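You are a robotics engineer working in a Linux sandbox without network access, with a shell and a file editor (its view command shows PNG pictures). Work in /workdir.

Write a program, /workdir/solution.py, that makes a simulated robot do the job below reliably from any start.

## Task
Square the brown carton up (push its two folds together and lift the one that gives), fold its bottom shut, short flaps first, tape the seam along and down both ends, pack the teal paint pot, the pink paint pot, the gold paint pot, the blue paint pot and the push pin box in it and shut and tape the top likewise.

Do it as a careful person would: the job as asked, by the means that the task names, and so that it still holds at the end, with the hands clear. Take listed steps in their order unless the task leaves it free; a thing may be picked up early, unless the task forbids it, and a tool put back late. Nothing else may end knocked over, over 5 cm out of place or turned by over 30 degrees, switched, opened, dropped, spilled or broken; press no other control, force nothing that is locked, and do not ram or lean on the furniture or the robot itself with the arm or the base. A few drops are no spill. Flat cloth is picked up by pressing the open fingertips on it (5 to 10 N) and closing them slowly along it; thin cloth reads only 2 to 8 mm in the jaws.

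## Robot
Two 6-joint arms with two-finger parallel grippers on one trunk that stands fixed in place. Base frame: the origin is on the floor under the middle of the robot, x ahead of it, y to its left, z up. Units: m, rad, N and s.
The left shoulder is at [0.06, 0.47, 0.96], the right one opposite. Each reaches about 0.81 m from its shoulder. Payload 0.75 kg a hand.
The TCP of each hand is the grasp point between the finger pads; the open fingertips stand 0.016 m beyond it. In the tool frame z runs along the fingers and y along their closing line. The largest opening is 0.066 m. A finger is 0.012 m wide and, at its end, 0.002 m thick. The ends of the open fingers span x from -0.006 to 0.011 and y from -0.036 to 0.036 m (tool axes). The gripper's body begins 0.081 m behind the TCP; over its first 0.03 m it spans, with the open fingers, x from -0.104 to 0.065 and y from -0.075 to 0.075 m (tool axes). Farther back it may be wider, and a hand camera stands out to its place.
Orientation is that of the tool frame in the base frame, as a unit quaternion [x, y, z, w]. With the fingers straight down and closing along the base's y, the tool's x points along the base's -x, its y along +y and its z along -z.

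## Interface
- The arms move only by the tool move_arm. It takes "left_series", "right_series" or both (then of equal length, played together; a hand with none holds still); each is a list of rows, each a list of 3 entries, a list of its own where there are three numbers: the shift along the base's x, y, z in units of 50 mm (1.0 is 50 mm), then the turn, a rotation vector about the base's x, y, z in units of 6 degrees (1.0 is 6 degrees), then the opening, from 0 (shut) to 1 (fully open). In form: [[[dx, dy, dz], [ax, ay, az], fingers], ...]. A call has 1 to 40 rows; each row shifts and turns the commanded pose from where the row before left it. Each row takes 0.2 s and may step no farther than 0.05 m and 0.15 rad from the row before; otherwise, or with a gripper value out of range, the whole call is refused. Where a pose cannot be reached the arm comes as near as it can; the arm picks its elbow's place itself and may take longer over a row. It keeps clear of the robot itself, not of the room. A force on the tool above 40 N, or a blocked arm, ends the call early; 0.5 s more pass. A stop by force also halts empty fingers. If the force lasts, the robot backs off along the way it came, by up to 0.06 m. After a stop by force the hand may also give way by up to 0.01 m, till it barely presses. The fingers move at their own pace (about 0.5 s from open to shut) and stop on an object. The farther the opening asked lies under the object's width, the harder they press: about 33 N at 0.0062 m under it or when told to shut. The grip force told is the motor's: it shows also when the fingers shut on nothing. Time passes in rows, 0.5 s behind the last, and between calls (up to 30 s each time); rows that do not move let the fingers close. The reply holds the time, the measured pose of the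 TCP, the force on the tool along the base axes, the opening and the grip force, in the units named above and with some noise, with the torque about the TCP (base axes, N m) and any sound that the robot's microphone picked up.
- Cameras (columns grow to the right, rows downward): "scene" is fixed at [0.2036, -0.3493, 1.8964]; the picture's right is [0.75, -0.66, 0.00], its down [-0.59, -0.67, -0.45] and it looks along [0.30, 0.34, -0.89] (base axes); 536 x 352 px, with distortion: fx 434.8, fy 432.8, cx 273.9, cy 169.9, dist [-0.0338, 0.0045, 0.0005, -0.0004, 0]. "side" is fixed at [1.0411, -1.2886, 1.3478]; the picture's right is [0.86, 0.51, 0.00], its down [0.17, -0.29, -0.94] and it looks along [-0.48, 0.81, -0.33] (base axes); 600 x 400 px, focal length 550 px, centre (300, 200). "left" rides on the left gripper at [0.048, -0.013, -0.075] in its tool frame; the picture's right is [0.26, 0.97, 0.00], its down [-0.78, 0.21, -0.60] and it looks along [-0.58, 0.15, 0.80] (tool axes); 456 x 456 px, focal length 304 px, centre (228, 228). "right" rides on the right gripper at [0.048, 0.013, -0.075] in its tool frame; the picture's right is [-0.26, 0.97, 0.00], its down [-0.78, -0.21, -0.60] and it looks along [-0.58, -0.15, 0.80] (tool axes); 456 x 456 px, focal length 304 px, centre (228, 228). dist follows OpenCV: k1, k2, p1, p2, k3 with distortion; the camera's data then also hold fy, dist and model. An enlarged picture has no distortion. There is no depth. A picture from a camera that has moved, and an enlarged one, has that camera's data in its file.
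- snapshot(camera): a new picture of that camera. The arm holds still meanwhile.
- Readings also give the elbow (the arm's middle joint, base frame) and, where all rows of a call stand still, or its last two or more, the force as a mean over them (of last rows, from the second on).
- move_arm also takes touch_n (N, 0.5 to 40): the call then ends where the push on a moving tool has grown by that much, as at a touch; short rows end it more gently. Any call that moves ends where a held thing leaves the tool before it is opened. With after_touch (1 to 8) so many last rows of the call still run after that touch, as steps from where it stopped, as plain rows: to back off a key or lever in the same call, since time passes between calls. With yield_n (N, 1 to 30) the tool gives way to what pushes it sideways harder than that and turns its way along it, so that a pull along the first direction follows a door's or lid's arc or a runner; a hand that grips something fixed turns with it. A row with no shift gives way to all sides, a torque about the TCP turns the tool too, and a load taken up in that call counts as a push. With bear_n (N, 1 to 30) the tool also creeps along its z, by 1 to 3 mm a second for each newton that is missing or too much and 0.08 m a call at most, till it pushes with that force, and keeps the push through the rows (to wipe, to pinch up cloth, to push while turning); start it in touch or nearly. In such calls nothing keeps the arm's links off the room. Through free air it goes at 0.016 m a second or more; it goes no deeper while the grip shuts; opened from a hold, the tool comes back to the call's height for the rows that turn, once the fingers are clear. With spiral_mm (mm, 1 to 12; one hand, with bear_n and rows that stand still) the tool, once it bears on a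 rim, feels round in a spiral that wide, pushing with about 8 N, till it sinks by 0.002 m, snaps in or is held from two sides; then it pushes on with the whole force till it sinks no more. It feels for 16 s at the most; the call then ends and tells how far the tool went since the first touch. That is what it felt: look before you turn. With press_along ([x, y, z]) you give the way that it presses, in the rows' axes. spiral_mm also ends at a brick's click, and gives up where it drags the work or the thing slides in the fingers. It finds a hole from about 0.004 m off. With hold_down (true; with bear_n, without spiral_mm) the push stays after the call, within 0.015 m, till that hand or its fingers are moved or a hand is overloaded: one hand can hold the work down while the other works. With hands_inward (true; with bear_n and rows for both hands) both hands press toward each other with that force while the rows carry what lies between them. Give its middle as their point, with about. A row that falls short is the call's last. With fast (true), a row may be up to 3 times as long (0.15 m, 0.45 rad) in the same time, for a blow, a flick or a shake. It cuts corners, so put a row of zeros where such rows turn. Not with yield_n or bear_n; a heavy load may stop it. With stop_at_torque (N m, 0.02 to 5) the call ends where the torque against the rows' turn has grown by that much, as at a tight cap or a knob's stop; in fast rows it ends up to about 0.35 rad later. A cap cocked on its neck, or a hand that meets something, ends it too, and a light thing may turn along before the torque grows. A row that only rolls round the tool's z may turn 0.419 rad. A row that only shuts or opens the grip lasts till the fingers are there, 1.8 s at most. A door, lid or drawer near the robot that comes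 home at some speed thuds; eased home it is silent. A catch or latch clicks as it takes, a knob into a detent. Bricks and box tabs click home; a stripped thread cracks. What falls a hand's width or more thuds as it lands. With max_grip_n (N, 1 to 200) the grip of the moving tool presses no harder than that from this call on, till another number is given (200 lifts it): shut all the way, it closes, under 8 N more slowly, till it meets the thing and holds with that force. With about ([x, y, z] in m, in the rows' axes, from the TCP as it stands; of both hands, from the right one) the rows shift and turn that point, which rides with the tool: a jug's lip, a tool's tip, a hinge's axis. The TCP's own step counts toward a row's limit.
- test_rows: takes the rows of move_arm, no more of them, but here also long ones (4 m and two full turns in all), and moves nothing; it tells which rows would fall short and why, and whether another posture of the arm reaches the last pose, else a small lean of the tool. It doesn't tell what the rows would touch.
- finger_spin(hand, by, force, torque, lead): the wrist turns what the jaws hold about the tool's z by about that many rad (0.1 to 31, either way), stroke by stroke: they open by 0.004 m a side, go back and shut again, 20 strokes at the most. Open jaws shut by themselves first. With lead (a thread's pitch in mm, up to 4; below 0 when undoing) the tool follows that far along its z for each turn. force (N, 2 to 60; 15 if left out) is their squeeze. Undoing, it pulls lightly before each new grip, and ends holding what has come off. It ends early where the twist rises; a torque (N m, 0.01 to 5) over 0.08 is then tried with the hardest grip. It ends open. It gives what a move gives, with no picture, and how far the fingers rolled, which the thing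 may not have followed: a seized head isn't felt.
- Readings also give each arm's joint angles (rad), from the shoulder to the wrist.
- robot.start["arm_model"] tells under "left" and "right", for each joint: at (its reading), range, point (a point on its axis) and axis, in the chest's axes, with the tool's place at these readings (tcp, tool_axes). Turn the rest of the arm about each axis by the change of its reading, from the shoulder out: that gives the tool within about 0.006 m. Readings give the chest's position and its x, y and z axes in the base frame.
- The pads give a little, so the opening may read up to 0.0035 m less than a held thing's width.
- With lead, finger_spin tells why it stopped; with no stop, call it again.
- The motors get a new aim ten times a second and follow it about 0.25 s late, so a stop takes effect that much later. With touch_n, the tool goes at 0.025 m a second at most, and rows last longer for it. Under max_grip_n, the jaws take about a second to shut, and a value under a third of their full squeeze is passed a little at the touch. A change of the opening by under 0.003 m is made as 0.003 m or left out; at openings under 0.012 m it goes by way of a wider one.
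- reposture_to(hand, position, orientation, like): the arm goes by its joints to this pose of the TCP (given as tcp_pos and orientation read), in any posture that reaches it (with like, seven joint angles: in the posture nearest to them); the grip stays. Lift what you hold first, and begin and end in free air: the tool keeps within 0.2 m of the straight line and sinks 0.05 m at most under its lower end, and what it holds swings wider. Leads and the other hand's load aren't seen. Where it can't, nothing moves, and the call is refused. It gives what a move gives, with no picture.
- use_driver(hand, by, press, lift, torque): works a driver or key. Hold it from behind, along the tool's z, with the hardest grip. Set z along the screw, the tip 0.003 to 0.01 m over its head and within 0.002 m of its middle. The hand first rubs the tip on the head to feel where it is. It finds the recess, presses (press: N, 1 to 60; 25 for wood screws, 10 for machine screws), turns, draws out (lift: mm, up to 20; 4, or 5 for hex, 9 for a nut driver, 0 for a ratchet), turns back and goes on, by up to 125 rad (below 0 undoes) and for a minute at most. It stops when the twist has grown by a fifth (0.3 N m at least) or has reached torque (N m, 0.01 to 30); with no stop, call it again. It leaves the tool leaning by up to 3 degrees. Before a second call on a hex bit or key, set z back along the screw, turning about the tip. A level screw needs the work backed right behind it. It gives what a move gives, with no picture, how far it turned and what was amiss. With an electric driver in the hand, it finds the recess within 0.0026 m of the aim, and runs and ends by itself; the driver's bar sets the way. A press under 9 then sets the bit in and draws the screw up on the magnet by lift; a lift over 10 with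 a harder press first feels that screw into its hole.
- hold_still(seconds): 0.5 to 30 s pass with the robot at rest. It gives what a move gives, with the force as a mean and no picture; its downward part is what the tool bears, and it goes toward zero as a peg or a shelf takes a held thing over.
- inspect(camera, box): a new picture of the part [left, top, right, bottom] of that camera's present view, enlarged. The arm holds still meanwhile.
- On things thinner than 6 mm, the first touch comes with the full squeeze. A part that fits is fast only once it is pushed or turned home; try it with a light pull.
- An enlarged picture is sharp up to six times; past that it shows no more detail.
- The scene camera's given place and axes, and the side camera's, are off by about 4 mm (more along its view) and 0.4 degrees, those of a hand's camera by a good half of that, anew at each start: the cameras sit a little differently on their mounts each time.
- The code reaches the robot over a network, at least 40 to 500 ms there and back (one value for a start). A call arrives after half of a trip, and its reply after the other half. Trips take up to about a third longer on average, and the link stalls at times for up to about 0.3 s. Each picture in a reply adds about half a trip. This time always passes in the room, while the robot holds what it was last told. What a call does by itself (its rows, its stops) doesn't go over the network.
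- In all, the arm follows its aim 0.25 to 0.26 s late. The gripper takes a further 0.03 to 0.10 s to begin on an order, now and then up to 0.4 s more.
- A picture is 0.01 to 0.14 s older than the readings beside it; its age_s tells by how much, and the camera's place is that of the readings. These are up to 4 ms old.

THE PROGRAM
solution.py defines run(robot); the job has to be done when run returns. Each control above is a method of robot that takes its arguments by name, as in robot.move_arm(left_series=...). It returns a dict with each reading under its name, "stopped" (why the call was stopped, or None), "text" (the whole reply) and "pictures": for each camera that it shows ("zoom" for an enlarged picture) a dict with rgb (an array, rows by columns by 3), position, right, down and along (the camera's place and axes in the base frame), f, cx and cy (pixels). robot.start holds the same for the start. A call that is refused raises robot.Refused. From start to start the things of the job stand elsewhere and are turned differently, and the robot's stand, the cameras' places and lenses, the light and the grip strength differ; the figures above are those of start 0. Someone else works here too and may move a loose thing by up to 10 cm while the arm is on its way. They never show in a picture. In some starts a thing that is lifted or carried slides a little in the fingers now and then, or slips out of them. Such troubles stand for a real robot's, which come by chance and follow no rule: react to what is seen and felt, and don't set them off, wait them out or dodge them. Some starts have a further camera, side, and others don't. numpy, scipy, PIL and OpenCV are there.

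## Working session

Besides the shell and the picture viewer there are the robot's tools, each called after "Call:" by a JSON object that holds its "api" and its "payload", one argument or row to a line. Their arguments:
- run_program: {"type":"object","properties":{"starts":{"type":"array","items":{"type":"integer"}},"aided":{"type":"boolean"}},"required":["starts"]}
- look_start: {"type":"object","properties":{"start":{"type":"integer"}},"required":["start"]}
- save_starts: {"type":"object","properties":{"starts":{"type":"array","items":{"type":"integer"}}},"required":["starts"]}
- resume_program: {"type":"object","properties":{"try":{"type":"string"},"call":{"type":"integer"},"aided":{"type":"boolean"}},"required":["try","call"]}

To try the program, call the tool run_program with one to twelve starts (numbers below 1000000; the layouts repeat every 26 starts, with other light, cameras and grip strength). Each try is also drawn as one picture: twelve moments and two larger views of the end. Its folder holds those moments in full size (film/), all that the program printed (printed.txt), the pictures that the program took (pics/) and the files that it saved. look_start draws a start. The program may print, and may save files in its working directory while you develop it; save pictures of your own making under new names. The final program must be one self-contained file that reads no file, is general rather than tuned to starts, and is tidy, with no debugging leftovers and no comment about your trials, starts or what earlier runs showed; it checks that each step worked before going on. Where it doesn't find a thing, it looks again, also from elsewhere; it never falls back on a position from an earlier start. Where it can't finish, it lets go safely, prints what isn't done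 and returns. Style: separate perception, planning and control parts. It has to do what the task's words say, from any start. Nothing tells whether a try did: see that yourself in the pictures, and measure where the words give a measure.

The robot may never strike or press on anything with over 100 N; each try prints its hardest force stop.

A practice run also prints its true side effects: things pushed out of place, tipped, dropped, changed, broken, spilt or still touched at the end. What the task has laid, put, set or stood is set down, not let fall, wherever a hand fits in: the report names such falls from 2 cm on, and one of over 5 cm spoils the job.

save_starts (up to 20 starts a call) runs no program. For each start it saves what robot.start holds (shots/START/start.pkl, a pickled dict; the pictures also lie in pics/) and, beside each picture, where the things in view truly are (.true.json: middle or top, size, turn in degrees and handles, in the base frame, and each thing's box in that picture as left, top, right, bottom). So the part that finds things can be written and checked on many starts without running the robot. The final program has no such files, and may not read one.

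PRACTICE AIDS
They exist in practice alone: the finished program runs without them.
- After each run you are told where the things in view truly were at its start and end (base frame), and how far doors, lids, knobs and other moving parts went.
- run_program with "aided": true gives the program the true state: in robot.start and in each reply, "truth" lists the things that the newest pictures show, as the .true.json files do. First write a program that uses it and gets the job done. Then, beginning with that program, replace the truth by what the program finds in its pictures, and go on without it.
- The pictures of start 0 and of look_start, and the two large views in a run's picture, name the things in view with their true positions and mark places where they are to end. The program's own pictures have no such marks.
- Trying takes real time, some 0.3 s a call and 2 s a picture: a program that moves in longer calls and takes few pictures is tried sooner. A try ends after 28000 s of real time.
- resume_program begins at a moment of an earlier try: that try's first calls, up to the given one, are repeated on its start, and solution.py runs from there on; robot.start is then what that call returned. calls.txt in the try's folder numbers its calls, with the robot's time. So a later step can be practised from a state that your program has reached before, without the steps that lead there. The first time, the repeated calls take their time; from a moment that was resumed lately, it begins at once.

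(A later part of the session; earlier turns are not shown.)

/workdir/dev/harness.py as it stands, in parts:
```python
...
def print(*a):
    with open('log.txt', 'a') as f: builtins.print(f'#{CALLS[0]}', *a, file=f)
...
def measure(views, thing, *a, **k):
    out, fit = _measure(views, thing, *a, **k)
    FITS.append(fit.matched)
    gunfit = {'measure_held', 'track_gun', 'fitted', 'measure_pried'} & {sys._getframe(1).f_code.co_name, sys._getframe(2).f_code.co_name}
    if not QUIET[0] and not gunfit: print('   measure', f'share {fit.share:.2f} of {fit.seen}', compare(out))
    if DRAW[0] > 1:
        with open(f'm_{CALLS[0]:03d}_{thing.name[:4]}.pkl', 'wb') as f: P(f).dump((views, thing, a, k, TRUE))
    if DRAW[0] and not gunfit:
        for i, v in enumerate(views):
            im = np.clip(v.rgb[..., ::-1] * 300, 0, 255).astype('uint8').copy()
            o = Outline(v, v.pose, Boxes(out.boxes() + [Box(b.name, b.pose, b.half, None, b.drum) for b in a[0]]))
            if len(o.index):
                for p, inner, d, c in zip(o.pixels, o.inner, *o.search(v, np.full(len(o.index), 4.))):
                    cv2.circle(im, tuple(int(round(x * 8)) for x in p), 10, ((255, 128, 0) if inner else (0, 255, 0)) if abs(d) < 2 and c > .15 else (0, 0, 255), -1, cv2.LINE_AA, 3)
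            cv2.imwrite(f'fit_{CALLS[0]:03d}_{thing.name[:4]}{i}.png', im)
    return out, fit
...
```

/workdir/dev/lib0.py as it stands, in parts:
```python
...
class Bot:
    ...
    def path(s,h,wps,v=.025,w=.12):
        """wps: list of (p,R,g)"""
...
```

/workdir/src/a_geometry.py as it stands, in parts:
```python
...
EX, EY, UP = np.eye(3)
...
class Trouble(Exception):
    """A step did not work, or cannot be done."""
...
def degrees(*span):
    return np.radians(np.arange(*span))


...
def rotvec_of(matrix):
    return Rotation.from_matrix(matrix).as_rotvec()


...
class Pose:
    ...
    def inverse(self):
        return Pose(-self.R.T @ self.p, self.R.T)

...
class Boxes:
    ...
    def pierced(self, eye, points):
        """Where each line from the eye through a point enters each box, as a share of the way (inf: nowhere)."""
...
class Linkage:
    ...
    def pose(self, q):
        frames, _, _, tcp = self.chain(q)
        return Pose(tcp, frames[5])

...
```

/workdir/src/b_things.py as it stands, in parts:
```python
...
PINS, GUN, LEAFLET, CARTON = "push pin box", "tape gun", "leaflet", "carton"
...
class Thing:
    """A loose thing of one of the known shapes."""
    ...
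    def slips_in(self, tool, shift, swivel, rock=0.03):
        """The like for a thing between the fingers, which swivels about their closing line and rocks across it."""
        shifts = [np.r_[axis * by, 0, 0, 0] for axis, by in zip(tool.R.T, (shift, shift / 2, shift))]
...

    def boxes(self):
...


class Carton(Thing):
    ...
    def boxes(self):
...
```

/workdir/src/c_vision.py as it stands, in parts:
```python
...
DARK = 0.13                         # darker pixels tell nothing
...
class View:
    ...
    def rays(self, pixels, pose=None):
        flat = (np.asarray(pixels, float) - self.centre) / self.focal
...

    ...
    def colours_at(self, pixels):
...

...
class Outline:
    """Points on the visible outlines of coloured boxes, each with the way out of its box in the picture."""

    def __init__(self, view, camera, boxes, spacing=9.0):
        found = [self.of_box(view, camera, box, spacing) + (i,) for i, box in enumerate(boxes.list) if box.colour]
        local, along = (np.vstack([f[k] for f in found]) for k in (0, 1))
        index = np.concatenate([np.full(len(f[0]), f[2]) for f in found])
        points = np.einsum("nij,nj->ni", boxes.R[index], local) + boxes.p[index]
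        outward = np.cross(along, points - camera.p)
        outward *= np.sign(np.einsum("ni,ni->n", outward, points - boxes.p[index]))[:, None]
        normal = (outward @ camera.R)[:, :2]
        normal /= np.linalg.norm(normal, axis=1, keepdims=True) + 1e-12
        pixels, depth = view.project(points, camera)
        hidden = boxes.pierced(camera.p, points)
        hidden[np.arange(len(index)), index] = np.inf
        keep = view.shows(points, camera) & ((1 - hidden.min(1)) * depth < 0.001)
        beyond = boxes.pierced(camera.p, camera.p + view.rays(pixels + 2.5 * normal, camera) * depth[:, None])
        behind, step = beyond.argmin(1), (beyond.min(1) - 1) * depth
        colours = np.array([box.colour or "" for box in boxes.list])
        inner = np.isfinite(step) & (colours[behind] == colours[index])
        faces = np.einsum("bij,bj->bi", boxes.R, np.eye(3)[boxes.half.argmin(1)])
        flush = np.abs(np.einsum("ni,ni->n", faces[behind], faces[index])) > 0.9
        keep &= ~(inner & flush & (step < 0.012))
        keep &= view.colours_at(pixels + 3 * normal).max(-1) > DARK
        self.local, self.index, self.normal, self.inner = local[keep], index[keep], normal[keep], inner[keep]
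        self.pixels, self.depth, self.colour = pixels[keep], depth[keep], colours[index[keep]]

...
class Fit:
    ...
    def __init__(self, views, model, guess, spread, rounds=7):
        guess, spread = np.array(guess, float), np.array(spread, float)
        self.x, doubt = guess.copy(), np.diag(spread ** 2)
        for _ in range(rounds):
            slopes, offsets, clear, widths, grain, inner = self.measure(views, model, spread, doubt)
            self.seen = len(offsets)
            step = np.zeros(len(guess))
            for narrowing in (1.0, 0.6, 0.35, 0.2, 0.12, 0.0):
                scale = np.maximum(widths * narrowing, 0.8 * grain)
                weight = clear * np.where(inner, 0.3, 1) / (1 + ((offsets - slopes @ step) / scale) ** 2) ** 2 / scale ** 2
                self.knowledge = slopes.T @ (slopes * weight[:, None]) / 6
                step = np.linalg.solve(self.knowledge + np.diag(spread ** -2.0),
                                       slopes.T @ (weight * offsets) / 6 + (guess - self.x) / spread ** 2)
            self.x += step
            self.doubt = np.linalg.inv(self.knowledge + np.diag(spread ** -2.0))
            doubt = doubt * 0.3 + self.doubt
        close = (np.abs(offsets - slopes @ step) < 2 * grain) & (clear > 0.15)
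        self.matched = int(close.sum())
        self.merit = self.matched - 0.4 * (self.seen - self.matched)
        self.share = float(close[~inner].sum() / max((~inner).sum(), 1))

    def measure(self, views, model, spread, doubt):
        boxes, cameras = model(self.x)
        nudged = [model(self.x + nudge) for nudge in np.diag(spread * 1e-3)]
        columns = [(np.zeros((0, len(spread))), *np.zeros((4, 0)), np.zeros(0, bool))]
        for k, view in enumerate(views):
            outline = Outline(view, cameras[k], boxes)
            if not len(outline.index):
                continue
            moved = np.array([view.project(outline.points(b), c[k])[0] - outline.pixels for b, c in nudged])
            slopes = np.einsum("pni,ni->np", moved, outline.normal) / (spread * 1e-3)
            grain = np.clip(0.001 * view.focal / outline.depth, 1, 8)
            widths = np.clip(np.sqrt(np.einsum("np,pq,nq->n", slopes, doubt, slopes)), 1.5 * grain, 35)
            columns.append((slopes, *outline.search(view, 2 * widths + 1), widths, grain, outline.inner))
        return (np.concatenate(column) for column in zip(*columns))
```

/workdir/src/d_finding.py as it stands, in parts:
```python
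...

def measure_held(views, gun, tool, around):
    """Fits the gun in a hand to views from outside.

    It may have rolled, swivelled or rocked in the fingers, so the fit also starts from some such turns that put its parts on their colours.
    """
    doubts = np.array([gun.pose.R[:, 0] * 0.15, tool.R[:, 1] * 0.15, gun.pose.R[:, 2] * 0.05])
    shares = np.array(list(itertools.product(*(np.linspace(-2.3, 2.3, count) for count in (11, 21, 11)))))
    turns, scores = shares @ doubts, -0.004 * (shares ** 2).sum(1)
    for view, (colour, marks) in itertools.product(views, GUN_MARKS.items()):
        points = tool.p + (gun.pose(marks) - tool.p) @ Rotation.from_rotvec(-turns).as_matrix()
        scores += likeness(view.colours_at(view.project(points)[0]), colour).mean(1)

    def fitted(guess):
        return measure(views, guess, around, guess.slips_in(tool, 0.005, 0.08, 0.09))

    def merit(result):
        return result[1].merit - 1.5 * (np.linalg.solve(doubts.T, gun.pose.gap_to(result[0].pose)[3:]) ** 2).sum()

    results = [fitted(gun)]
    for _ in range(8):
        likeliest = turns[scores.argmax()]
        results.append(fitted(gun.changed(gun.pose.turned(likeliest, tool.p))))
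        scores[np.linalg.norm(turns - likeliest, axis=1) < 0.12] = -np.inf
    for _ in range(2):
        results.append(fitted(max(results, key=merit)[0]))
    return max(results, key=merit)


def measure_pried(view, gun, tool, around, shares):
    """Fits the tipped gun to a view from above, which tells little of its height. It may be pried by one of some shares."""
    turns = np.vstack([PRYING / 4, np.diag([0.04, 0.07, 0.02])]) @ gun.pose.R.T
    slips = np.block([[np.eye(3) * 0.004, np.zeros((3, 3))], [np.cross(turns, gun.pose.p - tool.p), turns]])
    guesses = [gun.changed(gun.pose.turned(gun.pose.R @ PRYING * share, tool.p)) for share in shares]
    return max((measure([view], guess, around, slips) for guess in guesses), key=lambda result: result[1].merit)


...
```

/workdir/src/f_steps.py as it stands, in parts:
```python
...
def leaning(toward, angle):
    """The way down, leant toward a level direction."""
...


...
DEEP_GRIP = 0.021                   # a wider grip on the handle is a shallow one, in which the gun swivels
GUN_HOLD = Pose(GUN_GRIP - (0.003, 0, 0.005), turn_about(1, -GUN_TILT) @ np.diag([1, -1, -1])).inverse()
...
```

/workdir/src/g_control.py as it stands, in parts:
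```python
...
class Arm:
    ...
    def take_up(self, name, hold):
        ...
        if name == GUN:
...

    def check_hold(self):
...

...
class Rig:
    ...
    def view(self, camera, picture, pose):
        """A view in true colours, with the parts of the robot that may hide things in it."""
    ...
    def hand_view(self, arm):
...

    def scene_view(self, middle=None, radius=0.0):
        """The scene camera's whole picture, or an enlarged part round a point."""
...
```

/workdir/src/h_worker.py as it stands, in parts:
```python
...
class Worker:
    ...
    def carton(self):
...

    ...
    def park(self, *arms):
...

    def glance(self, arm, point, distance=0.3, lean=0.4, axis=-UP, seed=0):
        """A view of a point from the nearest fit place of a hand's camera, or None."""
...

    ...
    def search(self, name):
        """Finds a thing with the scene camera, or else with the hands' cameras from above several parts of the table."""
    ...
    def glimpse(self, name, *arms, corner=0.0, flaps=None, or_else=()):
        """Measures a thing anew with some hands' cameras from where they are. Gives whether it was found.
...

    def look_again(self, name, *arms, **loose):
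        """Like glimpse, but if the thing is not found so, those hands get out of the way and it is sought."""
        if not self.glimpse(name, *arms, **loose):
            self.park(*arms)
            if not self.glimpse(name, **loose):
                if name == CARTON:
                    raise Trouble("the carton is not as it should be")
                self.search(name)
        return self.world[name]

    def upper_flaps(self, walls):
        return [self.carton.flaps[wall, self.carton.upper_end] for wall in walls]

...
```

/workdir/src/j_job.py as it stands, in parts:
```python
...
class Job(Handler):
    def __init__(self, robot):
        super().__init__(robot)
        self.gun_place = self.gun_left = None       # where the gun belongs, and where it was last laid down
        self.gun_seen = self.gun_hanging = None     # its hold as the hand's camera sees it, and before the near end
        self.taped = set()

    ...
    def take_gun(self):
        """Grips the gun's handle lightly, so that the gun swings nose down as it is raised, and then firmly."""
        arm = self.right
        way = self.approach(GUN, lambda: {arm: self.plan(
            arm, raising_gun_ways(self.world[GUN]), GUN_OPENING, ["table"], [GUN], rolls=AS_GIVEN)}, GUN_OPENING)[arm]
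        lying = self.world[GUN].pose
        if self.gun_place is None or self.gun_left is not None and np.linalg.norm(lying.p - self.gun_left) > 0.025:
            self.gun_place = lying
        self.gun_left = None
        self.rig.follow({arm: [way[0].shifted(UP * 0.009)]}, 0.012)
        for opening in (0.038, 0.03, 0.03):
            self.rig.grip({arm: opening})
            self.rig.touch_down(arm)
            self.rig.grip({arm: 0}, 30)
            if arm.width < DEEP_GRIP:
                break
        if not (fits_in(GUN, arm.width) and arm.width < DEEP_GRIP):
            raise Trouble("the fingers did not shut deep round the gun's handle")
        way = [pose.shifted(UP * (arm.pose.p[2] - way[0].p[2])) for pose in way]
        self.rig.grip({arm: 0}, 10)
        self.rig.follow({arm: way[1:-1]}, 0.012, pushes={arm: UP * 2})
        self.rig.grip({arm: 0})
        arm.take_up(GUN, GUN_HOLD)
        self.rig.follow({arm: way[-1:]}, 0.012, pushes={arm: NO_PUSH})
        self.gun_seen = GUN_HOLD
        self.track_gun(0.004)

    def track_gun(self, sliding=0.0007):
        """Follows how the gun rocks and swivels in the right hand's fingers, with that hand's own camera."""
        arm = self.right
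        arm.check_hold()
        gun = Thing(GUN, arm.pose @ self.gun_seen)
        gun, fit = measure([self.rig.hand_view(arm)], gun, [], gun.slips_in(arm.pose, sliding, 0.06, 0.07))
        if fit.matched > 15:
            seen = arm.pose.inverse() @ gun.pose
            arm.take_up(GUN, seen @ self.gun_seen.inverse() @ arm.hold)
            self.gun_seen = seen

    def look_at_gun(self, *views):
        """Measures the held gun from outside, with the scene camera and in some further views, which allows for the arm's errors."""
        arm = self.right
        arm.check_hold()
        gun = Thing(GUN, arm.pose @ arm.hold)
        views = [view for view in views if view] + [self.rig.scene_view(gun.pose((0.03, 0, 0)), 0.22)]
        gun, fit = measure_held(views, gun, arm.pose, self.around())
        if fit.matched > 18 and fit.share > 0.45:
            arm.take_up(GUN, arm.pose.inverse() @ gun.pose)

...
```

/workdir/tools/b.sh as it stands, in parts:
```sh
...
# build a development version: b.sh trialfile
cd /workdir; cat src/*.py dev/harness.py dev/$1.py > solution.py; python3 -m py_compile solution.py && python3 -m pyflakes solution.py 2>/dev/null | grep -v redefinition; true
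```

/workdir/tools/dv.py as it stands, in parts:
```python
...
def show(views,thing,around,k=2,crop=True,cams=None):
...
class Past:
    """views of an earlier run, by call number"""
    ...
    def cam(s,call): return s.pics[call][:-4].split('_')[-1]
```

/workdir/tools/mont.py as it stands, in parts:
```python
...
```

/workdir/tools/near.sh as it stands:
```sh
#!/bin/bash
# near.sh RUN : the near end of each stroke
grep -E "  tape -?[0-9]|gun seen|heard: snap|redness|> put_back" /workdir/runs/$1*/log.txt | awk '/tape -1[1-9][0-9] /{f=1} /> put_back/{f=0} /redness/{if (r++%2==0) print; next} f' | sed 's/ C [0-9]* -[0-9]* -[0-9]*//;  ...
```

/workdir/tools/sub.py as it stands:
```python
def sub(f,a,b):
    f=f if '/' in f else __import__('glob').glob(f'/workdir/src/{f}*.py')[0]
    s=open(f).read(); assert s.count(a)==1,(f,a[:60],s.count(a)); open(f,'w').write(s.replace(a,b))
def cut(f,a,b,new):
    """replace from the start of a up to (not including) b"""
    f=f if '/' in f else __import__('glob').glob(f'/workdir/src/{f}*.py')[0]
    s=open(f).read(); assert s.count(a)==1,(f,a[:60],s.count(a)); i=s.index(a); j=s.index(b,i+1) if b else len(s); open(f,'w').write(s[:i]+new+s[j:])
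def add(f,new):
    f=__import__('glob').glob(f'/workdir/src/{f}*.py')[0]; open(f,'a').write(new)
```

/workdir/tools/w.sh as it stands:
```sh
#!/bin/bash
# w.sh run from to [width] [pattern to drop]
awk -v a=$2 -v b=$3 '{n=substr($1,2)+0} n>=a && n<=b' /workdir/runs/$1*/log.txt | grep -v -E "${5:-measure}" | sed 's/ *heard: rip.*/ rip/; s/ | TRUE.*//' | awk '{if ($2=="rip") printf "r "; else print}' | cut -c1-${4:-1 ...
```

View /workdir/view/m.png

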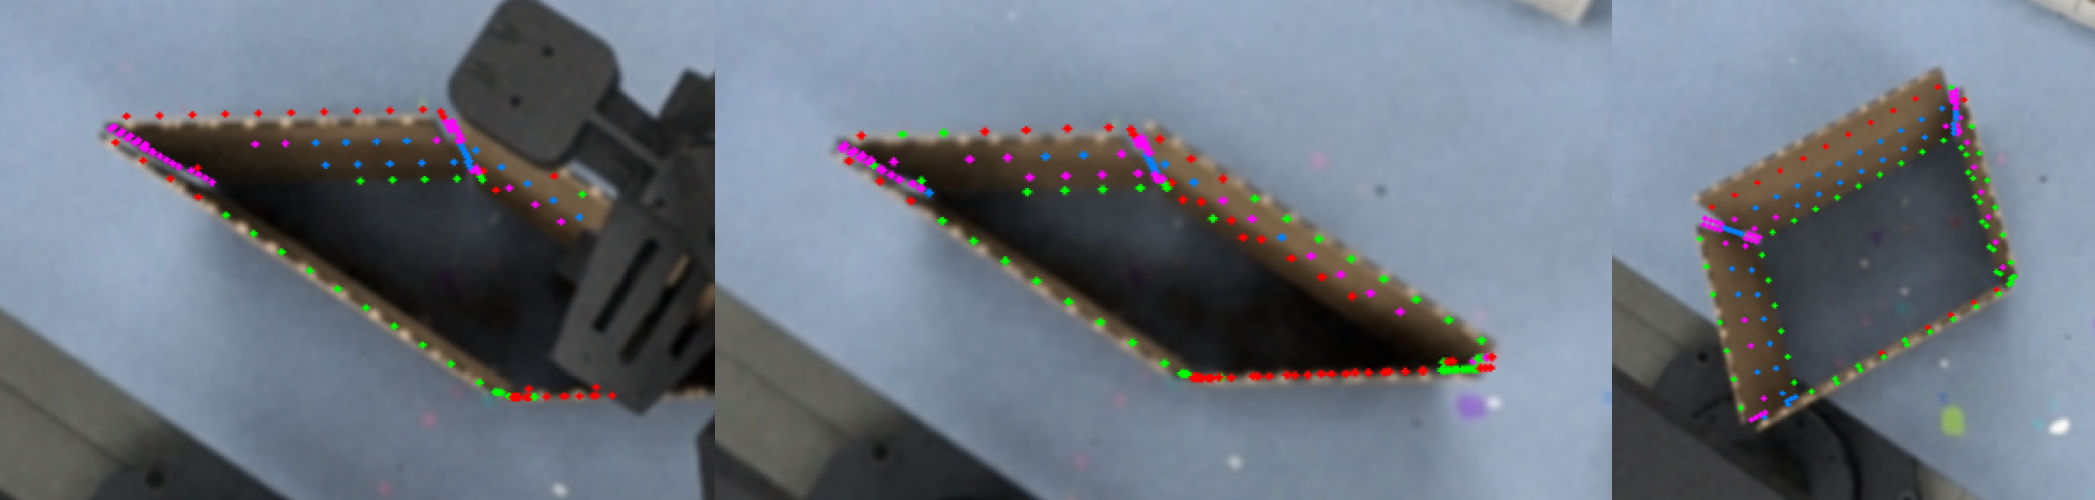

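```bash
cd /workdir; PYTHONPATH=tools python3 - <<'E'
from sub import *
sub('c','''    """Points on the visible outlines of coloured boxes, each with the way out of its box in the picture."""
''','''    """Points on the visible outlines of coloured boxes, each with the way out of its box in the picture.

    An `inner` point has its own colour on both sides; a `thin` one lies on a face that is seen edge-on and may not show.
    """
''')
sub('c','''        beyond = boxes.pierced(camera.p, camera.p + view.rays(pixels + 2.5 * normal, camera) * depth[:, None])
''','''        beyond, within = (boxes.pierced(camera.p, camera.p + view.rays(pixels + by * normal, camera) * depth[:, None]) for by in (2.5, -3))
''')
sub('c','''        keep &= view.colours_at(pixels + 3 * normal).max(-1) > DARK
''','''        keep &= view.colours_at(pixels + 3 * normal).max(-1) > DARK
        self.thin = (np.isinf(within.min(1)) | (colours[within.argmin(1)] != colours[index]))[keep]
''')
sub('c','''            slopes, offsets, clear, widths, grain, inner = self.measure(views, model, spread, doubt)
            self.seen = len(offsets)
''','''            slopes, offsets, clear, widths, grain, inner, thin = self.measure(views, model, spread, doubt)
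''')
sub('c','''        self.matched = int(close.sum())
        self.merit = self.matched - 0.4 * (self.seen - self.matched)
        self.share = float(close[~inner].sum() / max((~inner).sum(), 1))
''','''        counted = close | ~thin
        self.matched, self.seen = int(close.sum()), int(counted.sum())
        self.merit = self.matched - 0.4 * (self.seen - self.matched)
        self.share = float((close & ~inner).sum() / max((counted & ~inner).sum(), 1))
''')
sub('c','*np.zeros((4, 0)), np.zeros(0, bool))]','*np.zeros((4, 0)), *np.zeros((2, 0), bool))]')
sub('c','widths, grain, outline.inner))','widths, grain, outline.inner, outline.thin))')
cut('h','    def look_again(self','    def upper_flaps','''    def views_of_carton(self):
        """Views from both sides with the hands' cameras, and from the scene camera once the hands are out of its way."""
        views, middle = [], self.carton.pose.p
        for arm, side in zip(self.arms, (-EY, EY)):
            views.append(self.glance(arm, middle, 0.38, 0.15, leaning(side, rad(25))))
            self.park(arm)
        return [view for view in views if view] + [self.rig.scene_view(middle, 0.32)]

    def look_again(self, name, *arms, **loose):
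        """Like glimpse, but if the thing is not found so, those hands get out of the way and it is sought."""
        if not self.glimpse(name, *arms, **loose):
            self.park(*arms)
            if not self.glimpse(name, **loose):
                if name == CARTON:
                    raise Trouble("the carton is not as it should be")
                self.search(name)
        return self.world[name]

''')
E
grep -n "def leaning" -A4 src/f_steps.py; grep -n "look_again(CARTON\|glimpse(CARTON" src/*.py | cut -c1-150; tools/w.sh 152_start115 1028 1125 200 "drive|XX" | grep -v "measure share 0.[0-5]" | head -50
```

```text
22:def leaning(toward, angle):
23-    """The way down, leant toward a level direction."""
24-    return -UP * math.cos(angle) + toward * math.sin(angle)
25-
26-
src/h_worker.py:225:        self.look_again(CARTON, corner=0.03)
src/j_job.py:40:            self.look_again(CARTON, *self.arms)
src/j_job.py:71:            self.look_again(CARTON, *self.arms, corner=0.15, or_else=[flat])
src/j_job.py:91:            self.look_again(CARTON, self.right, corner=0.2, flaps=ALL_FLAPS, or_else=[lying])
src/j_job.py:109:        self.look_again(CARTON, *self.arms, corner=0.12, flaps={**ALL_FLAPS, **dict.fromkeys(pinched, 0.12)})
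src/j_job.py:133:        self.look_again(CARTON, *self.arms, corner=0.03, flaps={(wall, self.carton.upper_end): 0.1 for wall in WALLS})
src/j_job.py:179:        self.look_again(CARTON, *self.arms, corner=0.03, flaps={(wall, end): 0.25 for wall in WALLS})
src/j_job.py:514:        self.glimpse(CARTON, left, corner=0.02)
src/j_job.py:581:            self.look_again(CARTON, flaps={(wall, end): 0.1 for wall in LONG_WALLS})
#1028    redness 2.0 2.0 2.0 2.0 2.0 2.0 2.0 2.0 2.0 2.0 1.0 1.0 1.0 1.0 1.0 1.0
#1028 tape_holds left False
#1028 trouble with taping the seam: the tape does not lie all along the seam and down both ends
#1028 > back_off 
#1035 > take_stock 
#1043 stock EST corner 88.2 bT=85 bB=90 fT=46 fB=90 lT=88 lB=89 rT=88 rB=90 front 531.4 -210.3 792.2 yaw 158.3
#1044    measure share 0.60 of 103 EST tape gun 516.1 -449.4 771.5 yaw -10.1 TRUE ([0.509, -0.452, 0.769], -9.0, 0, True)
#1044    measure share 0.64 of 102 EST tape gun 513.8 -449.8 771.5 yaw -10.7 TRUE ([0.509, -0.452, 0.769], -9.0, 0, True)
#1044 > clamp 
#1049    measure share 0.70 of 360 EST corner 88.5 bT=85 bB=90 fT=46 fB=90 lT=88 lB=89 rT=88 rB=90 front 533.3 -211.9 792.2 yaw 160.2
#1049    measure share 0.70 of 363 EST corner 88.5 bT=85 bB=90 fT=46 fB=90 lT=88 lB=89 rT=88 rB=90 front 533.3 -211.9 792.2 yaw 160.2
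#1055      span 3.4 TRUE bB=90 bT=90 fB=90 fT=90 lT=90 rB=90 rT=90 rW=88 [0.559, -0.223, 0.79] 90
#1056      span 4.3 TRUE bB=90 bT=90 fB=90 fT=90 lT=90 rB=90 rT=90 rW=88 [0.546, -0.205, 0.79] 90
#1057      span 2.8 TRUE bB=90 bT=90 fB=90 fT=90 lT=90 rB=90 rT=90 rW=88 [0.535, -0.188, 0.79] 90
#1058      span -1.9 TRUE bB=90 bT=90 fB=90 fT=90 lT=90 rB=90 rT=90 rW=88 [0.546, -0.177, 0.79] 90
#1059      span -52.0 TRUE bB=90 bT=90 fB=90 fT=90 lT=90 rB=90 rT=90 rW=88 [0.547, -0.179, 0.79] 90
#1059 trouble with moving the carton: the carton is no longer between the hands
#1059 > back_off 
#1066 > take_stock 
#1074 stock EST corner 88.4 bT=81 bB=90 fT=66 fB=90 lT=88 lB=89 rT=88 rB=90 front 551.1 -176.0 792.2 yaw 174.8
#1074 > clamp 
#1079    measure share 0.90 of 275 EST corner 88.5 bT=81 bB=90 fT=66 fB=90 lT=88 lB=89 rT=88 rB=90 front 552.5 -174.5 792.2 yaw 174.8
#1085      span 2.5 TRUE bB=90 bT=90 fB=90 fT=90 lT=90 rB=90 rT=90 rW=88 [0.555, -0.179, 0.79] 90
#1086      span 3.3 TRUE bB=90 bT=90 fB=90 fT=90 lT=90 rB=90 rT=90 rW=88 [0.541, -0.168, 0.79] 90
#1087      span 0.0 TRUE bB=90 bT=90 fB=90 fT=90 lT=90 rB=90 rT=90 rW=88 [0.539, -0.164, 0.79] 90
#1088      span -41.4 TRUE bB=90 bT=90 fB=90 fT=90 lT=90 rB=90 rT=90 rW=88 [0.545, -0.175, 0.79] 90
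#1088 trouble with moving the carton: the carton is no longer between the hands
#1088 > back_off 
#1095 > take_stock 
#1103 stock EST corner 88.5 bT=73 bB=90 fT=65 fB=90 lT=88 lB=89 rT=88 rB=90 front 549.0 -171.6 792.2 yaw 174.1
#1103 > clamp 
#1108    measure share 0.90 of 275 EST corner 88.5 bT=73 bB=90 fT=65 fB=90 lT=88 lB=89 rT=88 rB=90 front 549.7 -170.3 792.2 yaw 173.8
#1116      span 3.1 TRUE bB=90 bT=90 fB=90 fT=90 lT=90 rB=90 rT=90 rW=88 [0.553, -0.177, 0.79] 90
#1117      span 2.9 TRUE bB=90 bT=90 fB=90 fT=90 lT=90 rB=90 rT=90 rW=88 [0.54, -0.168, 0.79] 90
#1118      span -1.1 TRUE bB=90 bT=90 fB=90 fT=90 lT=90 rB=90 rT=90 rW=88 [0.538, -0.164, 0.79] 90
#1119      span -47.8 TRUE bB=90 bT=90 fB=90 fT=90 lT=90 rB=90 rT=90 rW=88 [0.546, -0.178, 0.79] 90
#1119 trouble with moving the carton: the carton is no longer between the hands
#1119 > back_off 
```

```bash
cd /workdir; tools/w.sh 152_start115 955 1012 150 | sed 's/ grip.*//; s/| hold [^r]*//; s/EST [^r]*/E /; s/     */ /' | head -60
```

```text
#956 tape -55 -6 5 19 | T 120 -7 5 psi 9 C 422 -55 151 sw 0.8/-1.0
#958 tape -76 -7 5 19 | T 137 -17 -5 psi 7 C 422 -55 151 sw 4.1/-1.3
#960 tape -96 -5 2 19 | T 156 -21 -15 psi 6 C 422 -55 151 sw 4.2/-1.1
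#962 tape -97 -2 16 19 | T 155 -22 -3 psi 5 C 422 -55 151 sw 4.6/-0.5
#964 tape -97 -2 17 19 | T 155 -22 -2 psi 5 C 422 -55 151 sw 4.6/-0.5
#966 tape -103 -2 20 19 | T 158 -23 -12 psi -8 C 422 -55 151 sw 4.8/-0.3
#968 tape -105 -2 20 19 | T 149 -21 -24 psi -23 C 422 -55 151 sw 4.6/-0.3
#970 tape -108 -2 19 19 | T 141 -23 -34 psi -37 C 422 -55 151 sw 5.1/0.0
#972 tape -111 -0 21 19 | T 130 -24 -39 psi -51 C 422 -55 151 sw 5.0/0.1
#973 gun seen None rot 2.8 -39.0 3.5 E rot 5.3 -35.6 -13.9 fit 7
#974 tape -125 -1 15 19 | T 144 -24 -44 psi -51 C 422 -55 151 sw 5.0/0.1
#975 gun seen None rot 1.5 -39.1 3.9 E rot 5.9 -38.4 -14.0 fit 15
#976 tape -135 1 -11 19 | T 156 -18 -71 psi -50 C 422 -55 151 sw 4.8/2.9
#977 gun seen None rot 1.7 -38.9 3.6 E rot 5.9 -38.4 -14.0 fit 5
#978 tape -104 -5 -13 18 | T 126 8 -75 psi -51 C 422 -55 151 sw -3.8/0.7
#979 gun seen None rot -6.5 -32.0 5.7 E rot -0.8 -32.4 -11.1 fit 17
#980 tape -137 -1 -10 18 | T 143 -13 -67 psi -51 C 422 -55 151 sw -2.1/-3.8
#981 heard: snap, rip 
#981 tape -118 -2 -14 18 | T 126 -12 -74 psi -50 C 422 -55 151 sw -2.8/-4.5
#982 gun seen None rot -6.4 -31.5 6.3 E rot -5.9 -29.2 -8.7 fit 20
#983 tape -138 -1 -11 18 | T 143 -20 -66 psi -50 C 422 -55 151 sw -1.9/-7.1
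#984 tape -119 -2 -15 19 | T 127 -17 -72 psi -49 C 422 -55 151 sw -3.1/-7.9
#985 gun seen None rot -5.6 -31.1 6.7 E rot -6.2 -28.0 -8.7 fit 18
#986 tape -120 -1 -28 19 | T 127 -19 -84 psi -50 C 422 -55 151 sw -3.5/-8.6
#987 gun seen None rot -5.9 -30.1 6.4 E rot -6.5 -27.8 -8.5 fit 15
#988 tape -124 6 -32 18 | T 126 -19 -85 psi -51 C 422 -55 151 sw -3.9/-7.7
#989 gun seen None rot -5.9 -29.0 4.6 E rot -6.6 -28.1 -8.5 fit 28
#990 tape -138 -3 -30 18 | T 145 -8 -83 psi -50 C 422 -55 151 sw -5.3/-8.7
r #991 tape -118 -3 -31 18 | T 126 -7 -85 psi -50 C 422 -55 151 sw -6.1/-9.1
#992 gun seen None rot -5.2 -28.6 5.2 E rot -6.0 -29.3 -8.6 fit 16
#993 tape -123 5 -33 18 | T 126 -8 -86 psi -52 C 422 -55 151 sw -5.4/-6.1
#994 gun seen None rot -5.8 -27.5 4.0 E rot -7.0 -26.4 -8.6 fit 22
#995 tape -125 -1 -41 17 | T 128 -8 -85 psi -54 C 423 -56 151 sw -7.1/-9.7
#996 gun seen None rot -5.1 -27.1 2.0 E rot -1.3 -30.1 -11.0 fit 16
#997 tape -138 -1 -34 18 | T 152 -2 -91 psi -51 C 423 -56 151 sw -6.1/-6.2
#998 tape -113 -1 -29 17 | T 129 4 -87 psi -51 C 423 -56 151 sw -8.6/-7.0
#999 gun seen None rot -5.6 -26.0 4.7 E rot -7.0 -27.4 -8.4 fit 23
#1000 tape -138 -1 -32 17 | T 146 -4 -84 psi -50 C 423 -56 151 sw -7.5/-9.0
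#1001 tape -119 -1 -33 18 | T 128 -3 -87 psi -50 C 423 -56 151 sw -8.3/-9.5
#1002 gun seen None rot -5.8 -25.9 4.5 E rot -7.0 -27.1 -8.5 fit 21
#1003 tape -115 -8 -51 18 | T 130 51 -88 psi -53 C 423 -56 151 sw -23.9/-11.0
#1004 heard: snap 
#1004 tape -138 -1 -47 17 | T 166 53 -89 psi -48 C 423 -56 151 sw -25.6/-9.5
#1007 > put_back right
#1008 gun seen None rot -3.4 -35.4 5.2 E rot -7.4 -28.7 -5.3 fit 38 80
#1011 gun seen None rot -8.4 -37.5 6.3 E rot -7.4 -28.7 -5.3 fit 15 72
```

```bash
cd /workdir; python3 tools/nearall.py 152_start1 2>&1 | cut -c1-200 | head -40; cat tools/nearall.py | head -30
```

```text
tart105 lT rT  | top -88,7,11 | wall -133,7,-4 -121,7,-19 -121,11,-35 -120,10,-49 -136,15,-46 | snap [9]
tart106 lF  | top -92,6,11 | wall -121,6,-8 -125,8,-11 -126,7,-27 -127,9,-42 -140,9,-41 | snap [-30, 9]
tart106 lT rT  | top -86,4,12 | wall -128,4,-10 -122,-11,-21 -136,3,-4 -114,6,5 -139,-46,-11 | snap [10]
tart106 lT rT  | top -90,1,12 | wall -127,2,-8 -122,-3,-15 -136,1,-13 -121,-2,-18 -124,-19,-38 -137,1,-10 -125,0,-16 | snap [-79, 19]
tart107 lT rT  | top -93,1,12 | wall -124,12,-10 -119,5,-15 -120,6,-33 -122,-6,-52 -137,11,-30 -122,11,-34 -122,11,-46 | snap [14]
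tart107 lT rT  | top -93,1,11 | wall -130,10,-6 -123,7,-15 -122,9,-32 -122,9,-48 -140,9,-47 | snap [-78, 9]
tart108 lT rT  | top -84,9,12 | wall -129,4,-3 -118,-6,-21 -135,5,-10 -119,5,-18 -119,5,-32 -119,5,-44 -119,3,-55 | snap [14]
tart108 lT rT  | top -91,2,12 | wall -129,1,-2 -125,-11,-21 -137,3,-12 -125,1,-18 -125,1,-32 -125,2,-47 -125,2,-54* | snap [-78, 11, 14]
tart109 lT rT  | top -106,-10,11 | wall -135,1,-18 -120,-2,-26 -137,2,-22 -120,-2,-26 -118,2,-43 -119,4,-59 -131,6,-54 | snap [12]
tart109 lT rT  | top -95,1,11 | wall -132,3,-9 -123,-4,-26 -124,-5,-44 -124,2,-52* -123,2,-52 -124,2,-54 -131,3,-51 | snap [-78, 6, 13]
tart110 lT rT  | top -86,1,12 | wall -126,8,-5 -120,4,-10 -120,2,-26 -120,1,-40 -133,2,-38 | snap [9]
tart110 lT rT  | top -94,0,12 | wall -131,1,-5 -123,0,-10 -122,1,-22 -122,3,-39 -123,4,-44 -137,6,-42 | snap [-78, 11]
tart111 lT rT  | top -90,2,12 | wall -127,4,-12 -118,4,-18 -134,6,-13 -118,7,-19 -118,5,-38 -119,8,-56 -132,9,-51 | snap [12]
tart111 lT rT  | top -94,-5,12 | wall -132,1,-9 -124,-3,-15 -136,-1,-12 -124,-2,-16 -127,-29,-33 -137,-9,-5 -128,-10,-10 | snap [-79, 20]
tart112 lT rT  | top -91,4,12 | wall -129,0,-9 -121,-6,-28 -136,9,-22 -120,8,-27 -120,3,-46 -135,9,-28 -120,8,-34 | snap [17]
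tart112 lT rT  | top -88,5,12 | wall -131,3,-6 -123,-8,-19 -139,3,-13 -124,1,-20 -124,2,-38 -124,1,-55* -139,2,-52 | snap [-76, 9, 12]
tart113 lT rT  | top -87,7,12 | wall -128,15,-6 -119,1,-23 -138,11,-15 -118,9,-20 -120,4,-37 -119,10,-54 -136,10,-52 | snap [12]
tart113 lT rT  | top -98,5,12 | wall -134,5,-7 -123,-5,-24 -123,-1,-43 -123,1,-58* -139,1,-55 | snap [-78, 6, 9]
tart114 lT rT  | top -89,3,11 | wall -124,9,-7 -123,-19,-21 -134,11,-5 -121,10,-10 -120,10,-25 -120,8,-42 -120,8,-47 | snap [14]
tart114 lT rT  | top -94,3,11 | wall -129,10,-6 -125,-27,-24 -141,8,-7 -127,7,-16 -128,4,-33 -127,3,-50* -139,5,-48 | snap [-82, 9, 12]
tart115 lT rT  | top -89,7,11 | wall -124,12,-7 -120,-14,-19 -132,15,-10 -120,14,-15 -120,10,-32 -120,12,-49 -128,12,-44 | snap [12]
tart115 lF  moving the carton did moving the carton did moving the carton did | top  | wall -126,-8,-75 -143,13,-67 -126,19,-85 -126,8,-86 -128,8,-85 -152,2,-91 -129,-4,-87 | snap [-76, -54, 3, 26]
import sys,glob,re
import numpy as np
for d in sorted(sum((glob.glob(f'/workdir/runs/{r}*') for r in sys.argv[1:]),[])):
    S=[]
    for l in open(d+'/log.txt'):
        if '> tape_stroke' in l: S.append(dict(p=[],ev=[],res=''))
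        if not S: continue
        m=re.match(r'#(\d+)\s+tape (\S+) (\S+) (\S+) (\S+) \| T (\S+) (\S+) (\S+) psi (\S+) C \S+ \S+ (\S+)',l)
        if m:
            v=[float(x) for x in m.groups()]; s=-1 if v[9]>90 else 1; S[-1]['p'].append((v[0],v[1],v[2],v[3],v[5]*s,v[6]*s,v[7],v[8]))
        if 'snap' in l: S[-1]['ev'].append(int(l[1:].split()[0]))
        if 'tape_holds' in l: S[-1]['res']+=l.split()[2][0]+l.split()[3][0]+' '
        if 'trouble with tap' in l and 'does not lie' not in l: S[-1]['res']+=l.split(':')[1][:22]
    for s in S:
        p=np.array(s['p'])
        if len(p)<8: continue
        top=[r for r in p if r[1]<-60 and r[3]<15 and r[3]>5 and r[7]>-25]
        wall=[r for r in p if r[1]<-100 and r[3]<2 and r[7]<-50]
        f=lambda r:'%d,%d,%d'%tuple(r[4:7])+('*' if r[0] in s['ev'] else '')
        print(d[-7:],s['res'],'| top',f(top[-1]) if top else '','| wall',' '.join(f(r) for r in wall[:7]),'| snap',[e-int(wall[0][0]) if wall else e for e in s['ev']])
```

```bash
cd /workdir; tools/w.sh 152_start115 870 956 150 | sed 's/ grip.*//; s/     */ /' | head -40
```

```text
#880 gun taken 19.0 | hold -51.8 -18.0 -15.6 rot 2.8 -42.1 -0.5 EST -54.8 -18.6 -21.1 rot 3.1 -42.1 -1.1
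#880 > tape_stroke 
#886 gun seen None | hold -58.9 -14.9 -25.9 rot 5.3 -41.0 -2.2 EST -56.9 -19.4 -21.2 rot 2.3 -40.2 -1.0 fit 50 104
#896 tape 128 -1 -66 19 | T -123 5 -66 psi 0 C 422 -55 151 sw 0.0/-0.3
#898 tape 127 -1 -67 19 | T -123 5 -66 psi 0 C 422 -55 151 sw 0.0/-0.3
r #900 tape 106 -3 -61 20 | T -120 9 -65 psi -3 C 422 -55 151 sw -0.4/-0.6
r #902 tape 108 -0 -42 22 | T -119 10 -46 psi -3 C 422 -55 151 sw -1.4/-0.4
r #904 tape 111 1 -31 24 | T -119 9 -34 psi -3 C 422 -55 151 sw -1.4/-0.3
r #906 tape 114 2 -15 25 | T -118 5 -18 psi -3 C 422 -55 151 sw -0.5/0.2
#908 tape 116 0 -7 26 | T -117 3 -11 psi -3 C 422 -55 151 sw 0.3/-0.3
#910 tape 148 -5 4 20 | T -117 -7 2 psi 3 C 422 -55 151 sw 4.1/0.2
#912 tape 149 -4 5 20 | T -117 -7 2 psi 3 C 422 -55 151 sw 4.1/0.4
r #914 tape 121 1 13 19 | T -82 -18 14 psi 7 C 422 -55 151 sw 4.6/-0.1
#916 tape 108 -0 17 19 | T -69 -15 18 psi 8 C 422 -55 151 sw 4.3/-0.2
#918 tape 99 1 18 19 | T -58 -18 19 psi 8 C 422 -55 151 sw 4.8/-0.1
#920 tape 92 -0 18 19 | T -51 -18 19 psi 7 C 422 -55 151 sw 4.4/-0.4
#922 tape 82 0 18 19 | T -41 -17 18 psi 7 C 422 -55 151 sw 4.7/-0.1
#924 heard: snap, rip 
#924 tape 81 -3 5 19 | T -19 -6 11 psi 13 C 422 -55 151 sw 1.4/-0.7
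r #926 tape 58 -1 10 19 | T 7 -7 12 psi 14 C 422 -55 151 sw 1.6/-0.3
#928 tape 46 -0 13 19 | T 18 -6 12 psi 14 C 422 -55 151 sw 1.4/-0.0
r #935 gun seen None | hold -65.2 -16.8 -27.7 rot 5.2 -35.6 2.6 EST -47.6 -25.8 -22.1 rot 5.3 -35.6 -13.9 fit 29 106
#942 tape 45 -1 22 19 | T 14 -22 17 psi 11 C 422 -55 151 sw 5.4/0.1
#944 tape 46 -0 23 19 | T 14 -22 18 psi 11 C 422 -55 151 sw 5.4/0.2
#946 tape 47 1 13 19 | T 19 -16 11 psi 13 C 422 -55 151 sw 2.5/0.1
r #948 tape 25 -0 12 19 | T 42 -13 11 psi 13 C 422 -55 151 sw 2.3/-0.0
r #950 tape 5 -0 13 19 | T 63 -13 12 psi 12 C 422 -55 151 sw 2.1/0.1
r #952 tape -14 -1 13 19 | T 81 -13 12 psi 11 C 422 -55 151 sw 2.0/-0.2
r #954 tape -30 0 13 19 | T 98 -13 12 psi 11 C 422 -55 151 sw 2.0/0.3
#956 tape -55 -6 5 19 | T 120 -7 5 psi 9 C 422 -55 151 sw 0.8/-1.0
```

```bash
cd /workdir; cat > /tmp/a.py <<'E'
import sys; sys.path.insert(0,'tools')
from dv import *
import re
run,tag,a,b=sys.argv[1],sys.argv[2],int(sys.argv[3]),int(sys.argv[4])
P=Past(run,tag); job=P.job; arm=job.right
W={int(m[1]):float(m[2])/1e3 for l in P.log if (m:=re.match(r'#(\d+)\s+tape \S+ \S+ \S+ (\d+)',l))}
def rot(h): return np.degrees(rotvec_of(h.inverse().R@np.diag([1.,-1,-1]))).round(0)
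seen={'old':GUN_HOLD,'const':GUN_HOLD,'ease':GUN_HOLD}; ease=GUN_HOLD; w=.019; first=True
for c in range(a,b):
    w=W.get(c,w)
    if c in P.pics and P.cam(c)=='right':
        v=P.view(c,(.066,w)); out=[]
        for k in seen:
            G=[Thing(GUN,arm.pose@h) for h in {'old':[seen[k]],'const':[seen[k],GUN_HOLD],'ease':[seen[k],ease]}[k]]
            F=[measure([v],g,[],g.slips_in(arm.pose,.004 if first else .0007,.06,.07)) for g in G]
            g,f=max(F,key=lambda r:r[1].merit)
            if f.matched>15:
                seen[k]=arm.pose.inverse()@g.pose
                if k=='ease' and w<.021: ease=seen[k]
            out.append(f'{rot(seen[k])} {[(x[1].matched,x[1].seen) for x in F]}')
        first=False; print(c,round(w*1e3),' | '.join(out))
E
python3 /tmp/a.py 152_start115 top 880 936
```

```text
880 19 [  3. -42.  -1.] [(35, 55)] | [  3. -42.  -1.] [(35, 55), (35, 55)] | [  3. -42.  -1.] [(35, 55), (35, 55)]
885 19 [  3. -42.  -1.] [(38, 57)] | [  5. -41.  -2.] [(38, 57), (39, 56)] | [  3. -42.  -1.] [(38, 57), (38, 57)]
897 19 [  3. -42.  -1.] [(34, 56)] | [  5. -41.  -2.] [(39, 55), (19, 58)] | [  3. -42.  -1.] [(34, 56), (34, 56)]
899 19 [  3. -42.  -1.] [(36, 58)] | [  5. -41.  -2.] [(40, 55), (24, 58)] | [  3. -42.  -1.] [(36, 58), (36, 58)]
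901 20 [  3. -42.  -5.] [(36, 54)] | [  5. -40.  -6.] [(36, 55), (19, 63)] | [  3. -42.  -5.] [(36, 54), (36, 54)]
903 22 [  4. -42.  -8.] [(35, 56)] | [  7. -39. -10.] [(37, 57), (2, 69)] | [  4. -42.  -8.] [(35, 56), (35, 56)]
905 24 [  6. -40. -11.] [(34, 57)] | [  8. -37. -12.] [(34, 59), (1, 69)] | [  6. -40. -11.] [(34, 57), (29, 59)]
907 25 [  6. -39. -13.] [(34, 59)] | [  9. -36. -14.] [(41, 65), (2, 70)] | [  6. -39. -13.] [(34, 59), (5, 62)]
909 26 [  6. -38. -14.] [(35, 59)] | [ 10. -36. -15.] [(35, 66), (2, 71)] | [  6. -38. -14.] [(35, 59), (4, 62)]
911 20 [  6. -38. -14.] [(1, 50)] | [ -0. -42.  -1.] [(1, 57), (16, 58)] | [  5. -42.  -4.] [(1, 50), (30, 53)]
913 20 [  6. -38. -14.] [(2, 50)] | [ -1. -42.  -2.] [(19, 59), (16, 60)] | [  6. -41.  -4.] [(32, 54), (32, 54)]
915 19 [  6. -38. -14.] [(1, 50)] | [ -1. -42.  -2.] [(9, 61), (10, 61)] | [  5. -40.  -3.] [(29, 53), (29, 53)]
917 19 [  6. -38. -14.] [(1, 50)] | [ -1. -42.  -2.] [(10, 60), (9, 61)] | [  5. -40.  -2.] [(35, 53), (35, 53)]
919 19 [  6. -38. -14.] [(2, 50)] | [ -1. -42.  -2.] [(10, 59), (9, 61)] | [  5. -38.  -1.] [(35, 53), (35, 53)]
921 19 [  6. -38. -14.] [(2, 50)] | [ -1. -42.  -2.] [(10, 60), (10, 61)] | [  5. -37.  -1.] [(38, 51), (38, 51)]
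923 19 [  6. -38. -14.] [(2, 50)] | [ -1. -42.  -2.] [(10, 60), (10, 60)] | [  5. -37.  -1.] [(37, 50), (37, 50)]
925 19 [  6. -38. -14.] [(5, 50)] | [ -1. -42.  -2.] [(15, 59), (14, 60)] | [  4. -37.   2.] [(31, 53), (31, 53)]
927 19 [  6. -38. -14.] [(7, 50)] | [  1. -42.  -1.] [(20, 59), (24, 57)] | [  4. -37.   2.] [(25, 52), (25, 52)]
929 19 [  6. -38. -14.] [(7, 50)] | [  4. -42.  -3.] [(22, 58), (17, 60)] | [  4. -37.   2.] [(23, 52), (23, 52)]
934 19 [  6. -38. -14.] [(8, 50)] | [  4. -42.  -3.] [(21, 57), (20, 56)] | [  4. -37.   3.] [(21, 52), (21, 52)]
```

```bash
cd /workdir; PYTHONPATH=tools python3 - <<'E'
from sub import *
cut('j','    def track_gun(self','    def look_at_gun','''    def track_gun(self, sliding=0.0007):
        """Follows how the gun rocks and swivels in the fingers, with that hand's camera. Pried open, it may spring back."""
        arm = self.right
        arm.check_hold()
        view, guesses = self.rig.hand_view(arm), [Thing(GUN, arm.pose @ hold) for hold in (self.gun_seen, self.gun_at_ease)]
        gun, fit = best_fit(measure([view], gun, [], gun.slips_in(arm.pose, sliding, 0.06, 0.07)) for gun in guesses)
        if fit.matched > 15:
            seen = arm.pose.inverse() @ gun.pose
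            arm.take_up(GUN, seen @ self.gun_seen.inverse() @ arm.hold)
            self.gun_seen = seen
            if arm.width < DEEP_GRIP:
                self.gun_at_ease = seen

''')
sub('j','''        self.gun_seen = GUN_HOLD
''','''        self.gun_seen = self.gun_at_ease = GUN_HOLD
''')
sub('j','''        self.gun_seen = self.gun_hanging = None     # its hold as the hand's camera sees it, and before the near end
''','''        self.gun_seen = self.gun_at_ease = None     # its hold as the hand's camera sees it now, and when not pried
        self.gun_hanging = None                     # its hold before it is tipped for the near end
''')
sub('d','''def measure_held(views''','''def best_fit(results):
    return max(results, key=lambda result: result[1].merit)


def measure_held(views''')
sub('d','''    return max((measure([view], guess, around, slips) for guess in guesses), key=lambda result: result[1].merit)''','''    return best_fit(measure([view], guess, around, slips) for guess in guesses)''')
sub('dev/harness.py',"'fitted', 'measure_pried'}","'fitted', 'measure_pried', 'best_fit'}")
E
tools/near.sh 152_start106 42; grep -h -E "  tape -?[0-9]" runs/15[2]_*/log.txt | awk '$3>100 && $5<0 {if ($6>20) n[$6]++} END {for (k in n) print k, n[k]}' | sort -n | tr '\n' ';'
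```

```text
#388 tape -122 -1 17 19 | T -113 7 20 psi -71 sw 2.0/0.2
#389 rot 5.2 -38.7 1.7 E rot 7.8 -35.9 6.4 fit 62
#390 tape -133 -1 -11 19 | T -121 6 -8 psi -71 sw 1.5/-0.5
#391 rot 6.0 -38.2 1.5 E rot 7.8 -35.8 6.4 fit 64
#392 tape -124 -1 -13 19 | T -125 8 -11 psi -71 sw 1.5/-0.1
#393 rot 4.9 -37.5 2.6 E rot 6.7 -34.9 6.9 fit 62
#394 tape -121 -2 -30 19 | T -126 7 -27 psi -71 sw 0.7/-1.6
#395 rot 5.0 -37.4 2.8 E rot 6.5 -34.7 6.9 fit 61
#396 tape -120 -1 -44 19 | T -127 9 -42 psi -70 sw 0.7/-1.7
#397 rot 5.5 -37.4 2.5 E rot 5.9 -34.6 7.6 fit 61
#398 tape -138 1 -45 19 | T -140 9 -41 psi -70 sw 1.2/-1.3
#399 heard: snap 
#416 redness 0.0 0.0 -0.0 0.3 0.5 0.6 0.6 0.6 0.7 0.8 1.5 1.5 1.5 1.5 1.5 1.6
#420 redness 0.4 0.3 0.2 0.3 0.8 0.9 0.9 1.3 1.6 1.5 1.9 1.9 1.9 1.9 1.9 1.9
#551 tape -122 -2 16 19 | T -118 4 16 psi -67 sw 0.6/0.2
#552 rot 5.6 -36.7 1.1 E rot 6.9 -35.9 1.2 fit 85
#553 tape -132 -2 -10 19 | T -128 4 -10 psi -67 sw 0.1/-0.1
#554 rot 5.4 -36.1 1.0 E rot 6.8 -35.8 1.2 fit 87
#555 tape -119 -3 -13 20 | T -122 -11 -21 psi -65 sw -5.4/-0.5
#556 rot -5.5 -24.7 6.0 E rot -4.9 -23.9 6.8 fit 67
#557 tape -134 -3 -10 18 | T -136 3 -4 psi -66 sw -8.2/-11.0
#558 tape -113 0 -1 18 | T -114 6 5 psi -67 sw -8.4/-10.9
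#559 rot -6.2 -26.8 4.1 E rot -4.2 -26.8 6.2 fit 60
#560 tape -92 -2 -9 18 | T -96 -47 12 psi -72 sw -23.2/-10.3
#561 rot -1.6 -15.0 -1.9 E rot -6.7 -20.5 6.9 fit 36
#562 tape -140 -17 -25 17 | T -139 -46 -11 psi -67 sw -21.4/-14.3
#563 heard: snap 
#580 redness 1.9 1.9 1.9 1.9 1.9 1.9 1.8 1.9 1.9 1.9 1.6 1.6 1.6 1.6 1.6 1.6
#584 redness 1.9 1.9 1.9 1.9 1.9 1.9 1.9 1.9 1.9 1.9 2.2 2.0 2.0 1.9 1.9 1.8
#1092 tape -121 -1 19 19 | T 118 -1 19 psi -68 C 426 -51 149 sw 0.2/0.4
#1093 rot 5.3 -37.0 0.8 E rot 7.1 -36.9 1.9 fit 87
#1094 tape -129 -2 -7 19 | T 127 -2 -8 psi -67 C 426 -51 149 sw 0.4/-0.1
#1095 rot 5.5 -37.4 1.3 E rot 7.2 -36.8 2.0 fit 86
#1096 tape -122 -4 -12 19 | T 122 3 -15 psi -66 C 426 -51 149 sw -0.6/0.1
#1097 rot 4.8 -35.8 2.4 E rot 5.5 -35.3 2.6 fit 88
#1098 tape -133 -1 -9 19 | T 136 -1 -13 psi -66 C 426 -51 149 sw -1.6/-1.7
#1099 tape -118 -3 -13 19 | T 121 2 -18 psi -66 C 426 -51 149 sw -2.2/-1.7
#1100 rot 2.4 -34.5 3.7 E rot 3.8 -33.9 3.3 fit 90
#1101 tape -117 -3 -30 19 | T 124 19 -38 psi -65 C 426 -51 149 sw -9.7/-3.3
#1102 rot -5.8 -26.9 6.1 E rot -4.6 -26.2 7.4 fit 64
#1103 tape -130 -1 -10 19 | T 137 -1 -10 psi -64 C 427 -51 149 sw -9.6/-10.0
#1104 tape -120 -3 -16 19 | T 125 -0 -16 psi -64 C 427 -51 149 sw -9.5/-10.0
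21 5;22 4;24 1;25 1;26 1;
```

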